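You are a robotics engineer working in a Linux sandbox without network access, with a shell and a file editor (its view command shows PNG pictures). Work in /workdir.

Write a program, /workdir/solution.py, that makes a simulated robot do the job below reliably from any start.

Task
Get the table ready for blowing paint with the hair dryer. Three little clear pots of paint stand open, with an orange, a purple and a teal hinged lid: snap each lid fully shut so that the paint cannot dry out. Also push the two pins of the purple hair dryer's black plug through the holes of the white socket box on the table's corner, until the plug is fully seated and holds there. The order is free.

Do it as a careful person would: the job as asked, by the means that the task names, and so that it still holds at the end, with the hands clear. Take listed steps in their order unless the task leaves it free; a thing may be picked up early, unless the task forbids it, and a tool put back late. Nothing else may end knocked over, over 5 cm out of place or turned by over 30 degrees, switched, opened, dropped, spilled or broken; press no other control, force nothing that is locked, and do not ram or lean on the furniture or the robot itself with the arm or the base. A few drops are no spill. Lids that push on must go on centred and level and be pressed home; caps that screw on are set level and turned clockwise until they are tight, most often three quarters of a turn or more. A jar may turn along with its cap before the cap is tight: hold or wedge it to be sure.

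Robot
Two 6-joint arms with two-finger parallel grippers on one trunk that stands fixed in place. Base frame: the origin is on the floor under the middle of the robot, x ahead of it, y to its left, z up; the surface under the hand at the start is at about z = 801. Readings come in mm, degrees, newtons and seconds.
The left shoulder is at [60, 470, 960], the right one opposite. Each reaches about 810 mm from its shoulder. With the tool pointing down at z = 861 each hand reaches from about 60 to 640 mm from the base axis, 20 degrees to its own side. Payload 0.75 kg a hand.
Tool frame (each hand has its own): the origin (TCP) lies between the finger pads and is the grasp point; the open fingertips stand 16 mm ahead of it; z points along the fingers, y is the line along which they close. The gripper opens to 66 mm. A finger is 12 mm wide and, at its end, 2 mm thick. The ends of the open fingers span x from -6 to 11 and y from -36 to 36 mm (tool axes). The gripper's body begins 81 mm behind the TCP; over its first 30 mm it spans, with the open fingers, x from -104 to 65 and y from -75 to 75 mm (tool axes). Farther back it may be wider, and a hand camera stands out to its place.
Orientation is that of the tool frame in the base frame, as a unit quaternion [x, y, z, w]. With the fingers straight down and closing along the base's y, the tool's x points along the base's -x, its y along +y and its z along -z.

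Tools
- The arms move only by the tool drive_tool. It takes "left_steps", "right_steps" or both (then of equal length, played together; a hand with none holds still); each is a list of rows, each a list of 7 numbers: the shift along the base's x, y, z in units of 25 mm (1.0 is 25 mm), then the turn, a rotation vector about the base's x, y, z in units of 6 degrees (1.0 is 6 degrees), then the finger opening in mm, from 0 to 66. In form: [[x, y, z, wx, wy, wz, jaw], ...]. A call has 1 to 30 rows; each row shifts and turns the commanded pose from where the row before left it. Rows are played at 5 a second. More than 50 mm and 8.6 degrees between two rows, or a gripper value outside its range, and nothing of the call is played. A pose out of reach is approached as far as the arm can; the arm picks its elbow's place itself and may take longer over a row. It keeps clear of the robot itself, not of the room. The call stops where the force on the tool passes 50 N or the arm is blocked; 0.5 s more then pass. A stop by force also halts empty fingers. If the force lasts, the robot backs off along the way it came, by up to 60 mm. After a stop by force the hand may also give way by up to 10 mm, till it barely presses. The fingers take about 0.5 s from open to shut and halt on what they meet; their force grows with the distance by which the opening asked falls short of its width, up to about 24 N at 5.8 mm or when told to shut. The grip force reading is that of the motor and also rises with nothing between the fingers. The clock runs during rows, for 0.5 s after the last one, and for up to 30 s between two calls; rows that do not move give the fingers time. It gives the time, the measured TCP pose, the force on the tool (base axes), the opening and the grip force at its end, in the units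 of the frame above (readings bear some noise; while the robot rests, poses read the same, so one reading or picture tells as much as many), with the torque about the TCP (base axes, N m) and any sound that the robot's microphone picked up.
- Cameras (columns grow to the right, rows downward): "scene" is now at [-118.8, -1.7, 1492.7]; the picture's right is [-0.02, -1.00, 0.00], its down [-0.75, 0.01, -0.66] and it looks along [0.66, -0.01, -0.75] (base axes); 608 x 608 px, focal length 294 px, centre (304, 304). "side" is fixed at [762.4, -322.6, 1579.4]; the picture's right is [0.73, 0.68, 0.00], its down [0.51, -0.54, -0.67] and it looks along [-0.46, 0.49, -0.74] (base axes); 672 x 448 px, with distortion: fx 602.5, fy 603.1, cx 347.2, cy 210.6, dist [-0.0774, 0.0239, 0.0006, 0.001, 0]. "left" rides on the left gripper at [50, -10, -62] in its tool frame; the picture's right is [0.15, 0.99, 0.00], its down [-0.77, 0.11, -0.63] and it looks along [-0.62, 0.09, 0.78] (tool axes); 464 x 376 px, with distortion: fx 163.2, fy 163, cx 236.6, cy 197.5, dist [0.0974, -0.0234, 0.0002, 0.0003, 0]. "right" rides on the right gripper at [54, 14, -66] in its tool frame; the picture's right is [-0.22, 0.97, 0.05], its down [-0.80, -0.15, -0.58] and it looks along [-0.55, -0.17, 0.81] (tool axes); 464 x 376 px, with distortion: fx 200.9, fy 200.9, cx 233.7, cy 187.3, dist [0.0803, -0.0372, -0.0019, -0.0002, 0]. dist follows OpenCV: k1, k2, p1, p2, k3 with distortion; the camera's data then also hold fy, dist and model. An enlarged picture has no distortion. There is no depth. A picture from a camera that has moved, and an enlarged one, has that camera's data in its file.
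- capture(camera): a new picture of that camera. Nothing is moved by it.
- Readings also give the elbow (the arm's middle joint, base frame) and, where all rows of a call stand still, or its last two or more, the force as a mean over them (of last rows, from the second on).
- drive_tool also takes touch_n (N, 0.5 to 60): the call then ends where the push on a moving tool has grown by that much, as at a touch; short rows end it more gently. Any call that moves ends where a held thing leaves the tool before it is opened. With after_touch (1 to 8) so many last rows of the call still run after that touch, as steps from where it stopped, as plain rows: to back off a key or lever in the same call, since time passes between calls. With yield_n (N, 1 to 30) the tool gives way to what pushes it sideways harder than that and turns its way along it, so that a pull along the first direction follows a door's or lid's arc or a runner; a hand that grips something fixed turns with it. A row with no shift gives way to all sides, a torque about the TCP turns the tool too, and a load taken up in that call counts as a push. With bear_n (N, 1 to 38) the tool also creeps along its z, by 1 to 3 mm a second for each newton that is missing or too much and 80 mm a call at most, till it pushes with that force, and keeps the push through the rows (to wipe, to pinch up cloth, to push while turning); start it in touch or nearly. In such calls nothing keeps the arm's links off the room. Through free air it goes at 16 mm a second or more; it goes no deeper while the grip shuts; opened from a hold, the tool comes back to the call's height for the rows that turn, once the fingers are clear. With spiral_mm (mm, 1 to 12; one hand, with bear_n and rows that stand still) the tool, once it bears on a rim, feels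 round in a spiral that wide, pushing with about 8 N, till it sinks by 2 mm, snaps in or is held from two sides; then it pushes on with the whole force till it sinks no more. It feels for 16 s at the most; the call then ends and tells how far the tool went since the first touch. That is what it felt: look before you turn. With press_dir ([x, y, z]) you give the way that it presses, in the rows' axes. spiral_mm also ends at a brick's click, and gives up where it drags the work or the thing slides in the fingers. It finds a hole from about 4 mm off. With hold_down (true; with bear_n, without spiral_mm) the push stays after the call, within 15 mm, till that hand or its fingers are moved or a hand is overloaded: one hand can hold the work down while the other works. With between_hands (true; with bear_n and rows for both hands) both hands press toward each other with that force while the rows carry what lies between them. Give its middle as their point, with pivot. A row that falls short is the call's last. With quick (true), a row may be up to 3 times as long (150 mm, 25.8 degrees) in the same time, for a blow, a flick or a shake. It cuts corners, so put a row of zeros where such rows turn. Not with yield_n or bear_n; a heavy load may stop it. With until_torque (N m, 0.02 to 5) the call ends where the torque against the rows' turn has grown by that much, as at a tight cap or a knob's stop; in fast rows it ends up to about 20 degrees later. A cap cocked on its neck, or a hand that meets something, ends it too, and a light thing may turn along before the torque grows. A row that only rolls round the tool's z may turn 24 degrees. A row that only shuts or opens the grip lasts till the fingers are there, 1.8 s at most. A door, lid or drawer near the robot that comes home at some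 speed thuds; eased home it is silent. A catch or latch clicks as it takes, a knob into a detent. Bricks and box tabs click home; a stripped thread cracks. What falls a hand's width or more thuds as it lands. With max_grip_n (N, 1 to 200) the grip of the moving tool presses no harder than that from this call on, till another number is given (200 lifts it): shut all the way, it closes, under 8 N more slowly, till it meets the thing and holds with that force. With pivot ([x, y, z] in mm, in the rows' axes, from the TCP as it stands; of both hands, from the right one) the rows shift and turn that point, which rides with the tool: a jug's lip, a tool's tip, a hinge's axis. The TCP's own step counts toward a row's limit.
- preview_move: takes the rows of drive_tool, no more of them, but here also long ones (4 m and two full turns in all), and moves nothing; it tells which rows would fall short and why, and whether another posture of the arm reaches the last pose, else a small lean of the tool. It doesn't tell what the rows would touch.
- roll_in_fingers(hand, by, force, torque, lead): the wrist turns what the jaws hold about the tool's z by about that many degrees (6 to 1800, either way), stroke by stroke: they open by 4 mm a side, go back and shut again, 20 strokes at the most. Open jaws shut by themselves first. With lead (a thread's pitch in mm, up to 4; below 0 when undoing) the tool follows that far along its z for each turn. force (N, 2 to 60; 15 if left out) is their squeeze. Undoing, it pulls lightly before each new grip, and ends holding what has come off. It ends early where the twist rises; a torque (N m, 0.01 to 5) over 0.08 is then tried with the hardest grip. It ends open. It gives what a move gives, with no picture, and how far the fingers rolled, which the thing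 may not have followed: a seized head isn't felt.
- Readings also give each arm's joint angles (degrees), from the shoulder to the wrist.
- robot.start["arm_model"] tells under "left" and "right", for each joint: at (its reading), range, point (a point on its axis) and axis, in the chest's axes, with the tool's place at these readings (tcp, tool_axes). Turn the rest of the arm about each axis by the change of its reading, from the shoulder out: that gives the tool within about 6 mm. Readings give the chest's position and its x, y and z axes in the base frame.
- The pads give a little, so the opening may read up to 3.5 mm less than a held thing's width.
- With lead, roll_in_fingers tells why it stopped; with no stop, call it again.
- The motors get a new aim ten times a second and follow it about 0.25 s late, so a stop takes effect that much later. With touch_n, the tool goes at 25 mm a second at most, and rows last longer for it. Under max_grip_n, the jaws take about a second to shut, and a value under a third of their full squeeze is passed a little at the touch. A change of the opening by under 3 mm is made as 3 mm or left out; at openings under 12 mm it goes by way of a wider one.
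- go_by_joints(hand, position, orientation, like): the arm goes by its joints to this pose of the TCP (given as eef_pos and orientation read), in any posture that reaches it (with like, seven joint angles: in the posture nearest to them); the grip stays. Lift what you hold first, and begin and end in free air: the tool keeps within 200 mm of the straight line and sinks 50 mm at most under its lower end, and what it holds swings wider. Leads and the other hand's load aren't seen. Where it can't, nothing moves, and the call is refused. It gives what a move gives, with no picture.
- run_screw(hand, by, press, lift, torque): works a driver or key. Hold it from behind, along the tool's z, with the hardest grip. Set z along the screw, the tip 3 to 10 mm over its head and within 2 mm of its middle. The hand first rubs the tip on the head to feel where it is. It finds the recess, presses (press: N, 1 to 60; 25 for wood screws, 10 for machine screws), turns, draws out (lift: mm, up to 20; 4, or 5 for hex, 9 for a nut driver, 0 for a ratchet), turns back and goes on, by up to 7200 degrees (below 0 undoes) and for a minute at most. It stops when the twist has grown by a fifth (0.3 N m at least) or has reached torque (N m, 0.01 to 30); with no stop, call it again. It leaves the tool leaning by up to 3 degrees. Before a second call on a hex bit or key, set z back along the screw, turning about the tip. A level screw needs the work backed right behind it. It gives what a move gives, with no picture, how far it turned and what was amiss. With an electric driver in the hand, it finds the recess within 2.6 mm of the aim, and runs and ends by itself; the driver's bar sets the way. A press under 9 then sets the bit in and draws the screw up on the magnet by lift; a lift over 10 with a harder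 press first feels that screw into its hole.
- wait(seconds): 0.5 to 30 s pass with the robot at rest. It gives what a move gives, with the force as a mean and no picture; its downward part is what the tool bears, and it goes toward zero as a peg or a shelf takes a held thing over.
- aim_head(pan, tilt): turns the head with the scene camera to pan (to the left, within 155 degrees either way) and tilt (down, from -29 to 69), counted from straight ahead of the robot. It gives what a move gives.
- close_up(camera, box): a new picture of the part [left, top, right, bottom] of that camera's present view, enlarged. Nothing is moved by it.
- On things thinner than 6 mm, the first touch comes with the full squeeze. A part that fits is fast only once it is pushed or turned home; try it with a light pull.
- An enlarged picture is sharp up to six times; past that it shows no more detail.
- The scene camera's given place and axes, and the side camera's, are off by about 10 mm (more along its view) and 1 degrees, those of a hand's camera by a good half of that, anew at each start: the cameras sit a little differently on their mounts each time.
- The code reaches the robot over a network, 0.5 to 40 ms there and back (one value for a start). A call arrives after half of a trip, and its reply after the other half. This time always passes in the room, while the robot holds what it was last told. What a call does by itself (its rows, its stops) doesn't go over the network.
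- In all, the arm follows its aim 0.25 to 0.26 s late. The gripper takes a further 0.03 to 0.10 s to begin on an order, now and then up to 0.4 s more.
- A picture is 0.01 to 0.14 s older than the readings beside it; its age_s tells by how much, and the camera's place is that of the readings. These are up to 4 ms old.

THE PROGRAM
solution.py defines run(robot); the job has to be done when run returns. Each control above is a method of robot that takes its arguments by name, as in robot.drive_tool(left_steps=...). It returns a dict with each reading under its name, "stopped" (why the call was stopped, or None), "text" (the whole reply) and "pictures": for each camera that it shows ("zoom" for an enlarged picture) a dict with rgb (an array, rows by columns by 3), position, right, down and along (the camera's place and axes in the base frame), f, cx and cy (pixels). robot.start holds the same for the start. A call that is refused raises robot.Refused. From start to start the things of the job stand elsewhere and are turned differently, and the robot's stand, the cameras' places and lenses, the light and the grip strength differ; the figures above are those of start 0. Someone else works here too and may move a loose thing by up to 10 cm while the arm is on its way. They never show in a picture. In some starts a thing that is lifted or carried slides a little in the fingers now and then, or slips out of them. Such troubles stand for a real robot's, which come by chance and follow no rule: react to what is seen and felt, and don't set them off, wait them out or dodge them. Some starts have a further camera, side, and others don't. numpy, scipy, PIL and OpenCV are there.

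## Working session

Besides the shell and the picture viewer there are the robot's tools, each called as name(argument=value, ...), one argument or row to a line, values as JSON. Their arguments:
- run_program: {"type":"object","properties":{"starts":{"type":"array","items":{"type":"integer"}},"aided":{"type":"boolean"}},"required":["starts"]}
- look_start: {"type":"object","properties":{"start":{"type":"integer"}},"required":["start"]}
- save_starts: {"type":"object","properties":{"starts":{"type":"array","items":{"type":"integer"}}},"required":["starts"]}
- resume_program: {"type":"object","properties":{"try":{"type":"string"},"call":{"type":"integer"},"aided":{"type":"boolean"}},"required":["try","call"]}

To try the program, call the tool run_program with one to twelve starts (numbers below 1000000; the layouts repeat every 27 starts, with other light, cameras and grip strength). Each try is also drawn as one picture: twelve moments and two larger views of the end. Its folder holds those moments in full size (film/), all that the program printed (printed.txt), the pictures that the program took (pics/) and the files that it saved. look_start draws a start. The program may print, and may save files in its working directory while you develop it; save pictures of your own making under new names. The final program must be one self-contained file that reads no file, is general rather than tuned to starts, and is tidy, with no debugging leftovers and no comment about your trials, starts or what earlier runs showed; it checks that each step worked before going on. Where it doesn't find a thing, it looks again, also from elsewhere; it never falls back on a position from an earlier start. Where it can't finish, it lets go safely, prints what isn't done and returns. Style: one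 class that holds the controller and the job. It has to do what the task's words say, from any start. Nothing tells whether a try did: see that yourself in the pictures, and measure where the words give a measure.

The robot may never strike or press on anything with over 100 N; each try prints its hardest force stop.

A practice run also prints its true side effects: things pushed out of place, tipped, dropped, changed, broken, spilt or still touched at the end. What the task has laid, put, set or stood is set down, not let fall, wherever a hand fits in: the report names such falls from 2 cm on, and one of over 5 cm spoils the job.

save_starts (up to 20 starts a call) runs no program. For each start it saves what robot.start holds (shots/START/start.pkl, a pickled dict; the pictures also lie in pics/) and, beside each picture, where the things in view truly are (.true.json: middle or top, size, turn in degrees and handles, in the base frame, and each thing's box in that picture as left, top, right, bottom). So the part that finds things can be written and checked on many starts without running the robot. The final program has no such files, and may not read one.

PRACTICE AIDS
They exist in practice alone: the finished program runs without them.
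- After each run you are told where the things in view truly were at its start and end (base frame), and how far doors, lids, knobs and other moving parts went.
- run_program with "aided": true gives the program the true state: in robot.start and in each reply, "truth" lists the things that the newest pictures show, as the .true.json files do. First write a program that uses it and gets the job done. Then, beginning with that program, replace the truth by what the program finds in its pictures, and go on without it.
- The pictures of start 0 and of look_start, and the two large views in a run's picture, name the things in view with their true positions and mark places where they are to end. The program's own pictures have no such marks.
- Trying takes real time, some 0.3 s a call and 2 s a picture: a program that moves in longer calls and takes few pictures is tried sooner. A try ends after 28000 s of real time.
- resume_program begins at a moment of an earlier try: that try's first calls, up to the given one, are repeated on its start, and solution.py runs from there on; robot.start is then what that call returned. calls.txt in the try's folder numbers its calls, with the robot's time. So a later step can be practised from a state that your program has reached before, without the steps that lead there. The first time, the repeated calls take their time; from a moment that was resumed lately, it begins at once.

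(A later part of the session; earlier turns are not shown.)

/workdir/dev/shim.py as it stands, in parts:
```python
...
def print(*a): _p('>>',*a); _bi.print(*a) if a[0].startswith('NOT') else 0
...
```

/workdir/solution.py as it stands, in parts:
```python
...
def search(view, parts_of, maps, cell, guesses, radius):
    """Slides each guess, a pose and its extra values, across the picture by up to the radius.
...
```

run_program(
  starts=[333324,600006,818195],
  aided=true,
)

```text
start 333324: the program ran to its end; ended at 228 s after 168 calls; force stops 6, the hardest at 71 N; side effects: none; picture: runs/034_start333324/film.png
truly, at the start (base frame, mm): orange pot lid middle [494.0, 55.0, 878.0], turned to 91.0 degrees (shut 0.0, open 130.0); purple pot lid middle [597.0, 134.0, 878.0], turned to 100.0 degrees (shut 0.0, open 130.0); teal pot lid middle [374.0, 169.0, 877.0], turned to 106.1 degrees (shut 0.0, open 130.0); hair dryer plug middle [402.0, -172.0, 830.0], turned 44.0 degrees; table socket middle [349.0, -297.0, 843.0], turned 87.0 degrees; timer dial middle [390.0, 47.0, 856.0], turned to 0.0 degrees (shut 0.0, open 355.0); teal-lidded pot middle [402.0, 146.0, 829.0], turned 50.0 degrees; kitchen timer middle [390.0, 47.0, 826.0], turned 135.0 degrees; bottle cap middle [424.0, 354.0, 957.0], turned 62.0 degrees; red paint bottle middle [424.0, 354.0, 885.0], turned 62.0 degrees; bottle cap middle [375.0, 419.0, 957.0], turned 153.0 degrees; orange-lidded pot middle [517.0, 72.0, 829.0], turned 128.0 degrees; hair dryer middle [618.0, -82.0, 832.0], turned 95.0 degrees; yellow paint bottle middle [375.0, 419.0, 885.0], turned 153.0 degrees; hair dryer switch middle [640.0, -134.0, 857.0], slid to -0.0 (shut 0.0, open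 16.0); hair dryer cord middle [588.0, -241.0, 814.0]
truly, at the end (base frame, mm): orange pot lid middle [511.0, 69.0, 851.0], turned to -0.0 degrees (shut 0.0, open 130.0); purple pot lid middle [615.0, 123.0, 851.0], turned to -0.0 degrees (shut 0.0, open 130.0); teal pot lid middle [400.0, 151.0, 851.0], turned to -0.0 degrees (shut 0.0, open 130.0); hair dryer plug middle [402.0, -172.0, 830.0], turned 44.0 degrees; table socket middle [349.0, -297.0, 843.0], turned 87.0 degrees; bottle cap middle [380.0, 582.0, 957.0], turned 32.0 degrees; bottle cap middle [486.0, 544.0, 957.0], turned 93.0 degrees; bottle cap middle [375.0, 419.0, 957.0], turned 153.0 degrees; bottle cap middle [424.0, 354.0, 957.0], turned 62.0 degrees; bottle cap middle [448.0, 714.0, 957.0], turned 130.0 degrees; green paint bottle middle [380.0, 582.0, 885.0], turned 32.0 degrees; blue paint bottle middle [486.0, 544.0, 885.0], turned 93.0 degrees; yellow paint bottle middle [375.0, 419.0, 885.0], turned 153.0 degrees; red paint bottle middle [424.0, 354.0, 885.0], turned 62.0 degrees; black paint bottle middle [448.0, 714.0, 885.0], turned 130.0 degrees; bottle cap middle [467.0, 836.0, 957.0], turned 100.0 degrees
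truly, parts that move: orange pot lid turns from 0 (shut) to 130 (open) degrees: 91 at the start, -0 to 91 on the way, -0 at the end; purple pot lid turns from 0 (shut) to 130 (open) degrees: 100 at the start, -0 to 100 on the way, -0 at the end; teal pot lid turns from 0 (shut) to 130 (open) degrees: 106.1 at the start, -0 to 106.1 on the way, -0 at the end; timer dial turns from 0 (shut) to 355 (open) degrees: 0 at the start, 0 to 0 on the way, 0 at the end; hair dryer switch slides from 0 (shut) to 16 (open) mm: -0 at the start, -0 to -0 on the way, -0 at the end

start 600006: the program ran to its end; ended at 141 s after 100 calls; force stops 1, the hardest at 58 N; side effects: none; picture: runs/034_start600006/film.png
truly, at the start (base frame, mm): orange pot lid middle [467.0, 133.0, 872.0], turned to 109.0 degrees (shut 0.0, open 130.0); purple pot lid middle [513.0, 214.0, 873.0], turned to 90.6 degrees (shut 0.0, open 130.0); teal pot lid middle [367.0, 253.0, 873.0], turned to 100.0 degrees (shut 0.0, open 130.0); hair dryer plug middle [487.0, -229.0, 825.0], turned 144.0 degrees; table socket middle [361.0, -222.0, 838.0], turned 88.0 degrees; timer dial middle [396.0, 74.0, 852.0], turned to 0.0 degrees (shut 0.0, open 355.0); kitchen timer middle [396.0, 74.0, 821.0], turned 88.0 degrees; hair dryer middle [626.0, -1.0, 827.0], turned 96.0 degrees; teal-lidded pot middle [384.0, 225.0, 824.0], turned 32.0 degrees; bottle cap middle [444.0, 438.0, 952.0], turned 77.0 degrees; orange-lidded pot middle [503.0, 126.0, 824.0], turned 79.0 degrees; hair dryer cord middle [600.0, -188.0, 809.0]; pouring medium pump middle [572.0, 392.0, 1003.0], slid to -0.0 (shut 0.0, open 18.0); hair dryer switch middle [649.0, -53.0, 852.0], slid to -0.0 (shut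 0.0, open 16.0); bottle cap middle [396.0, 510.0, 952.0], turned 128.0 degrees; red paint bottle middle [444.0, 438.0, 880.0], turned 77.0 degrees
truly, at the end (base frame, mm): orange pot lid middle [503.0, 126.0, 846.0], turned to -0.0 degrees (shut 0.0, open 130.0); purple pot lid middle [538.0, 208.0, 846.0], turned to -0.0 degrees (shut 0.0, open 130.0); teal pot lid middle [382.0, 225.0, 846.0], turned to -0.0 degrees (shut 0.0, open 130.0); hair dryer plug middle [487.0, -229.0, 825.0], turned 144.0 degrees; table socket middle [361.0, -222.0, 838.0], turned 88.0 degrees; bottle cap middle [396.0, 510.0, 952.0], turned 128.0 degrees; bottle cap middle [444.0, 438.0, 952.0], turned 77.0 degrees; pouring medium pump middle [572.0, 392.0, 1003.0], slid to -0.0 (shut 0.0, open 18.0); bottle cap middle [461.0, 647.0, 952.0], turned 97.0 degrees; yellow paint bottle middle [396.0, 510.0, 880.0], turned 128.0 degrees; bottle cap middle [392.0, 701.0, 952.0], turned 68.0 degrees; red paint bottle middle [444.0, 438.0, 880.0], turned 77.0 degrees; blue paint bottle middle [461.0, 647.0, 880.0], turned 97.0 degrees; bottle cap middle [463.0, 775.0, 952.0], turned 92.0 degrees; green paint bottle middle [392.0, 701.0, 880.0], turned 68.0 degrees; pouring medium bottle middle [592.0, 394.0, 891.0], turned -84.0 degrees
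truly, parts that move: orange pot lid turns from 0 (shut) to 130 (open) degrees: 109 at the start, -0 to 109 on the way, -0 at the end; purple pot lid turns from 0 (shut) to 130 (open) degrees: 90.6 at the start, -0 to 90.6 on the way, -0 at the end; teal pot lid turns from 0 (shut) to 130 (open) degrees: 100 at the start, -0 to 100 on the way, -0 at the end; timer dial turns from 0 (shut) to 355 (open) degrees: 0 at the start, 0 to 0 on the way, 0 at the end; pouring medium pump slides from 0 (shut) to 18 (open) mm: -0 at the start, -0 to -0 on the way, -0 at the end; hair dryer switch slides from 0 (shut) to 16 (open) mm: -0 at the start, -0 to -0 on the way, -0 at the end

start 818195: the program ran to its end; ended at 150 s after 104 calls; force stops 1, the hardest at 51 N; side effects: none; picture: runs/034_start818195/film.png
truly, at the start (base frame, mm): orange pot lid middle [421.0, 104.0, 877.0], turned to 100.0 degrees (shut 0.0, open 130.0); purple pot lid middle [491.0, 181.0, 877.0], turned to 104.1 degrees (shut 0.0, open 130.0); teal pot lid middle [426.0, 242.0, 878.0], turned to 89.9 degrees (shut 0.0, open 130.0); hair dryer plug middle [365.0, -85.0, 830.0], turned 16.0 degrees; table socket middle [368.0, -221.0, 842.0], turned 92.0 degrees; bottle cap middle [344.0, 394.0, 957.0], turned 67.0 degrees; timer dial middle [371.0, 54.0, 856.0], turned to 0.0 degrees (shut 0.0, open 355.0); kitchen timer middle [371.0, 54.0, 825.0], turned 44.0 degrees; red paint bottle middle [344.0, 394.0, 885.0], turned 67.0 degrees; orange-lidded pot middle [454.0, 98.0, 828.0], turned 80.0 degrees; bottle cap middle [390.0, 545.0, 957.0], turned 121.0 degrees; hair dryer middle [615.0, 19.0, 832.0], turned 100.0 degrees; teal-lidded pot middle [454.0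, 243.0, 828.0], turned 92.0 degrees; purple-lidded pot middle [525.0, 179.0, 828.0], turned 86.0 degrees; yellow paint bottle middle [390.0, 545.0, 885.0], turned 121.0 degrees; bottle cap middle [407.0, 623.0, 957.0], turned 62.0 degrees
truly, at the end (base frame, mm): orange pot lid middle [452.0, 95.0, 850.0], turned to -0.0 degrees (shut 0.0, open 130.0); purple pot lid middle [523.0, 179.0, 850.0], turned to -0.0 degrees (shut 0.0, open 130.0); teal pot lid middle [452.0, 244.0, 850.0], turned to -0.0 degrees (shut 0.0, open 130.0); hair dryer plug middle [365.0, -85.0, 830.0], turned 16.0 degrees; table socket middle [368.0, -221.0, 842.0], turned 92.0 degrees; bottle cap middle [390.0, 545.0, 957.0], turned 121.0 degrees; bottle cap middle [407.0, 623.0, 957.0], turned 62.0 degrees; bottle cap middle [344.0, 394.0, 957.0], turned 67.0 degrees; yellow paint bottle middle [390.0, 545.0, 885.0], turned 121.0 degrees; bottle cap middle [354.0, 725.0, 957.0], turned 90.0 degrees; blue paint bottle middle [407.0, 623.0, 885.0], turned 62.0 degrees; red paint bottle middle [344.0, 394.0, 885.0], turned 67.0 degrees; green paint bottle middle [354.0, 725.0, 885.0], turned 90.0 degrees; bottle cap middle [308.0, 825.0, 957.0], turned 76.0 degrees; teal-lidded pot middle [451.0, 244.0, 828.0], turned 93.0 degrees; bottle cap middle [394.0, 889.0, 957.0], turned 148.0 degrees
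truly, parts that move: orange pot lid turns from 0 (shut) to 130 (open) degrees: 100 at the start, -0 to 100 on the way, -0 at the end; purple pot lid turns from 0 (shut) to 130 (open) degrees: 104.1 at the start, -0 to 104.1 on the way, -0 at the end; teal pot lid turns from 0 (shut) to 130 (open) degrees: 89.9 at the start, -0 to 89.9 on the way, -0 at the end; timer dial turns from 0 (shut) to 355 (open) degrees: 0 at the start, 0 to 0 on the way, 0 at the end; hair dryer switch slides from 0 (shut) to 16 (open) mm: -0 at the start, -0 to -0 on the way, -0 at the end
```

```bash
cd /workdir && cp dev/old/solution_033.py solution.py && cat > dev/pr.py <<'E'
"presses of shim runs"
import sys,glob,re,numpy as np
for r in sorted(x for p in sys.argv[1:] for x in glob.glob(f'/workdir/runs/{p}*')):
    print(r.split('/')[-1],end='')
    for l in open(r+'/dbg.txt'):
        if ' close ' in l: print('\n  ',end='')
        m=re.search(r' press push (\d+).*F \[(.*?)\] lean (\d+)',l)
        if m and int(m[1])>13: F=np.array(m[2].split(),float); print('%s:%.0f/%.0f'%(m[1],F[2],np.linalg.norm(F)),end=' ')
        if 'press_lid' in l: print('lean',l.split('lean')[1].strip(),end=' ')
        if '!!' in l: print(*['STOP'+x for x in re.findall(r'at (\d+) N',l)],*re.findall(r'heard: (\w+)',l),end=' ')
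        if '>>' in l: print('OK' if 'Done' in l else 'TROUBLE',end=' ')
    print()
E
python dev/pr.py 034
```

```text
034_start333324
  lean 12 22:26/26 30:36/38 39:43/44 STOP71 click OK 
  lean 16 22:29/38 30:36/37 STOP50 
  lean 14 22:22/31 30:31/44 STOP50 
  lean 15 22:28/32 30:34/39 STOP50 click OK 
  lean 32 22:26/40 STOP50 
  lean 34 22:28/33 STOP50 
  lean 31 22:25/41 click 30:37/37 OK 
034_start600006
  lean 12 22:24/24 click 30:30/32 OK 
  lean 12 22:25/25 30:29/30 39:35/41 STOP58 click OK 
  lean 12 22:27/35 30:33/34 39:39/39 click 50:44/47  OK 
034_start818195
  lean 12 22:28/34 30:31/32 39:38/42 STOP51 click OK 
  lean 12 22:28/29 30:31/32 click 39:42/44 OK 
  lean 12 22:28/31 30:32/33 click 39:37/42 OK 
```

```bash
cd /workdir && md5sum solution.py dev/old/solution_033.py && wc -l solution.py && python3 -c "import ast;ast.parse(open('solution.py').read());print('parses')" && ls -d runs/033* && grep -nE "open\(|imread|np\.load|pickle|truth|imwrite" solution.py; ls runs/033_start509987
```

```text
b0b5b6f63a80d2ea42491fae4cdf7873  solution.py
b0b5b6f63a80d2ea42491fae4cdf7873  dev/old/solution_033.py
1415 solution.py
parses
runs/033_start135087
runs/033_start200104
runs/033_start243035
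runs/033_start333324
runs/033_start405010
runs/033_start40504
runs/033_start509987
runs/033_start600006
runs/033_start702040
runs/033_start74984
runs/033_start818195
runs/033_start933324
calls.txt
film
film.png
pics
printed.txt
solution.py
```

```bash
cd /workdir && for d in runs/033_start*; do echo "== $d"; cat $d/printed.txt | head -20; done
```

```text
== runs/033_start135087
Done: shutting the teal lid.
Done: shutting the orange lid.
Done: shutting the purple lid.
Done: seating the plug.
== runs/033_start200104
Done: shutting the teal lid.
Done: shutting the orange lid.
Done: shutting the purple lid.
Done: seating the plug.
== runs/033_start243035
Done: shutting the teal lid.
Done: shutting the orange lid.
Done: shutting the purple lid.
Done: seating the plug.
== runs/033_start333324
Done: shutting the teal lid.
Done: shutting the orange lid.
Done: shutting the purple lid.
Done: seating the plug.
== runs/033_start405010
Done: shutting the teal lid.
Done: shutting the orange lid.
Done: shutting the purple lid.
Done: seating the plug.
== runs/033_start40504
Done: shutting the teal lid.
Done: shutting the orange lid.
Done: shutting the purple lid.
Done: seating the plug.
== runs/033_start509987
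Done: shutting the teal lid.
Done: shutting the orange lid.
Done: shutting the purple lid.
Trouble in seating the plug: stopped in row 6 (right hand): the held thing left the tool; the commanded pose is now the measured one.
Done: seating the plug.
== runs/033_start600006
Done: shutting the teal lid.
Done: shutting the orange lid.
Trouble in shutting the purple lid: the lid did not snap shut.
Done: shutting the purple lid.
Done: seating the plug.
== runs/033_start702040
Done: shutting the teal lid.
Done: shutting the orange lid.
Done: shutting the purple lid.
Done: seating the plug.
== runs/033_start74984
Done: shutting the teal lid.
Done: shutting the orange lid.
Done: shutting the purple lid.
Done: seating the plug.
== runs/033_start818195
Done: shutting the orange lid.
Done: shutting the teal lid.
Done: shutting the purple lid.
Done: seating the plug.
== runs/033_start933324
Done: shutting the teal lid.
Done: shutting the orange lid.
Done: shutting the purple lid.
Done: seating the plug.
```

View /workdir/runs/033_start509987/film.png

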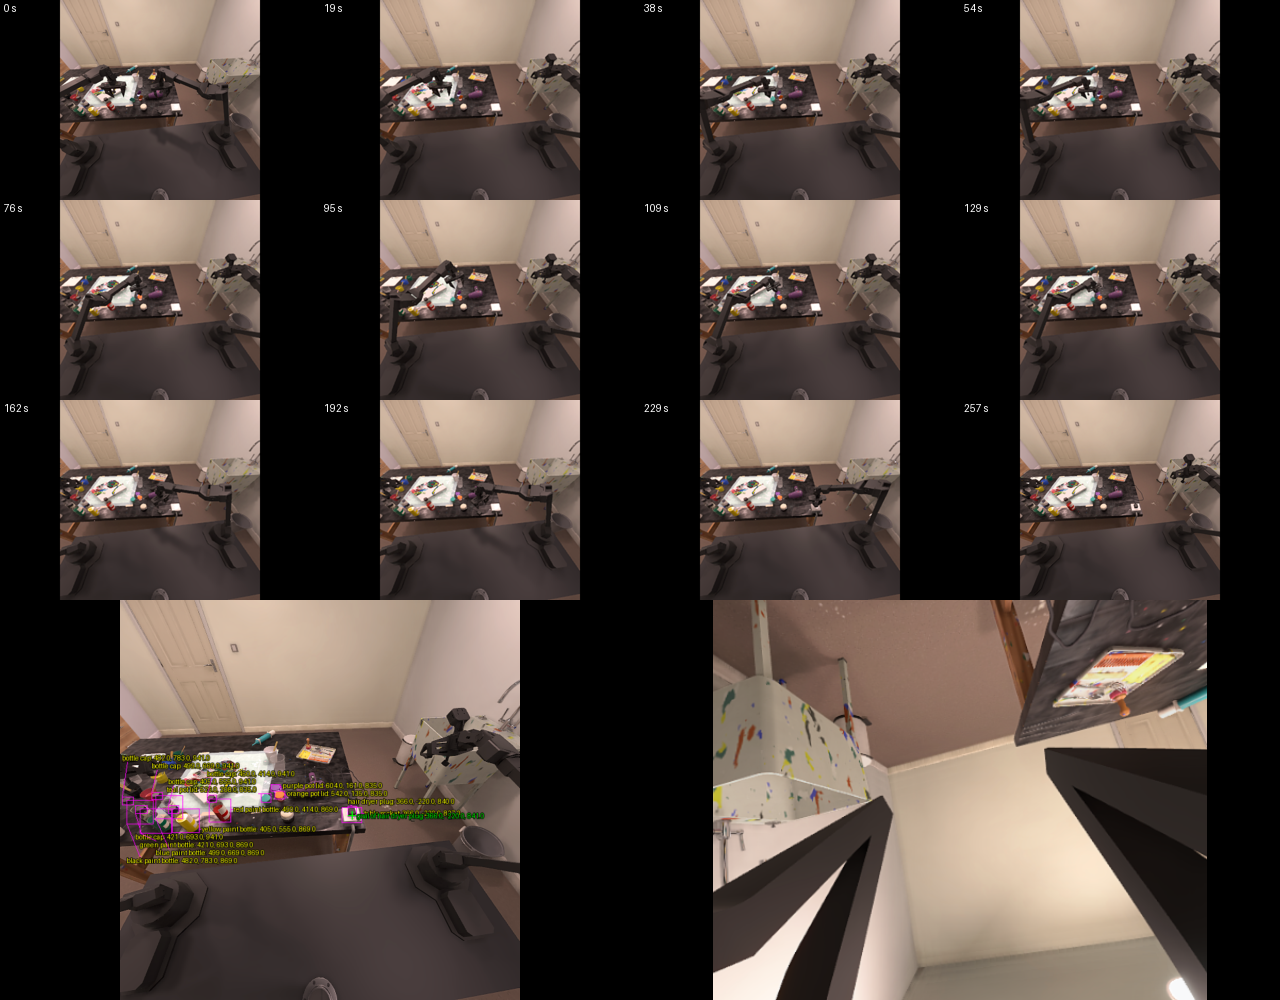

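```bash
cd /workdir && md5sum runs/033_start*/solution.py | awk '{print $1}' | sort | uniq -c
```

```text
     12 b0b5b6f63a80d2ea42491fae4cdf7873
```

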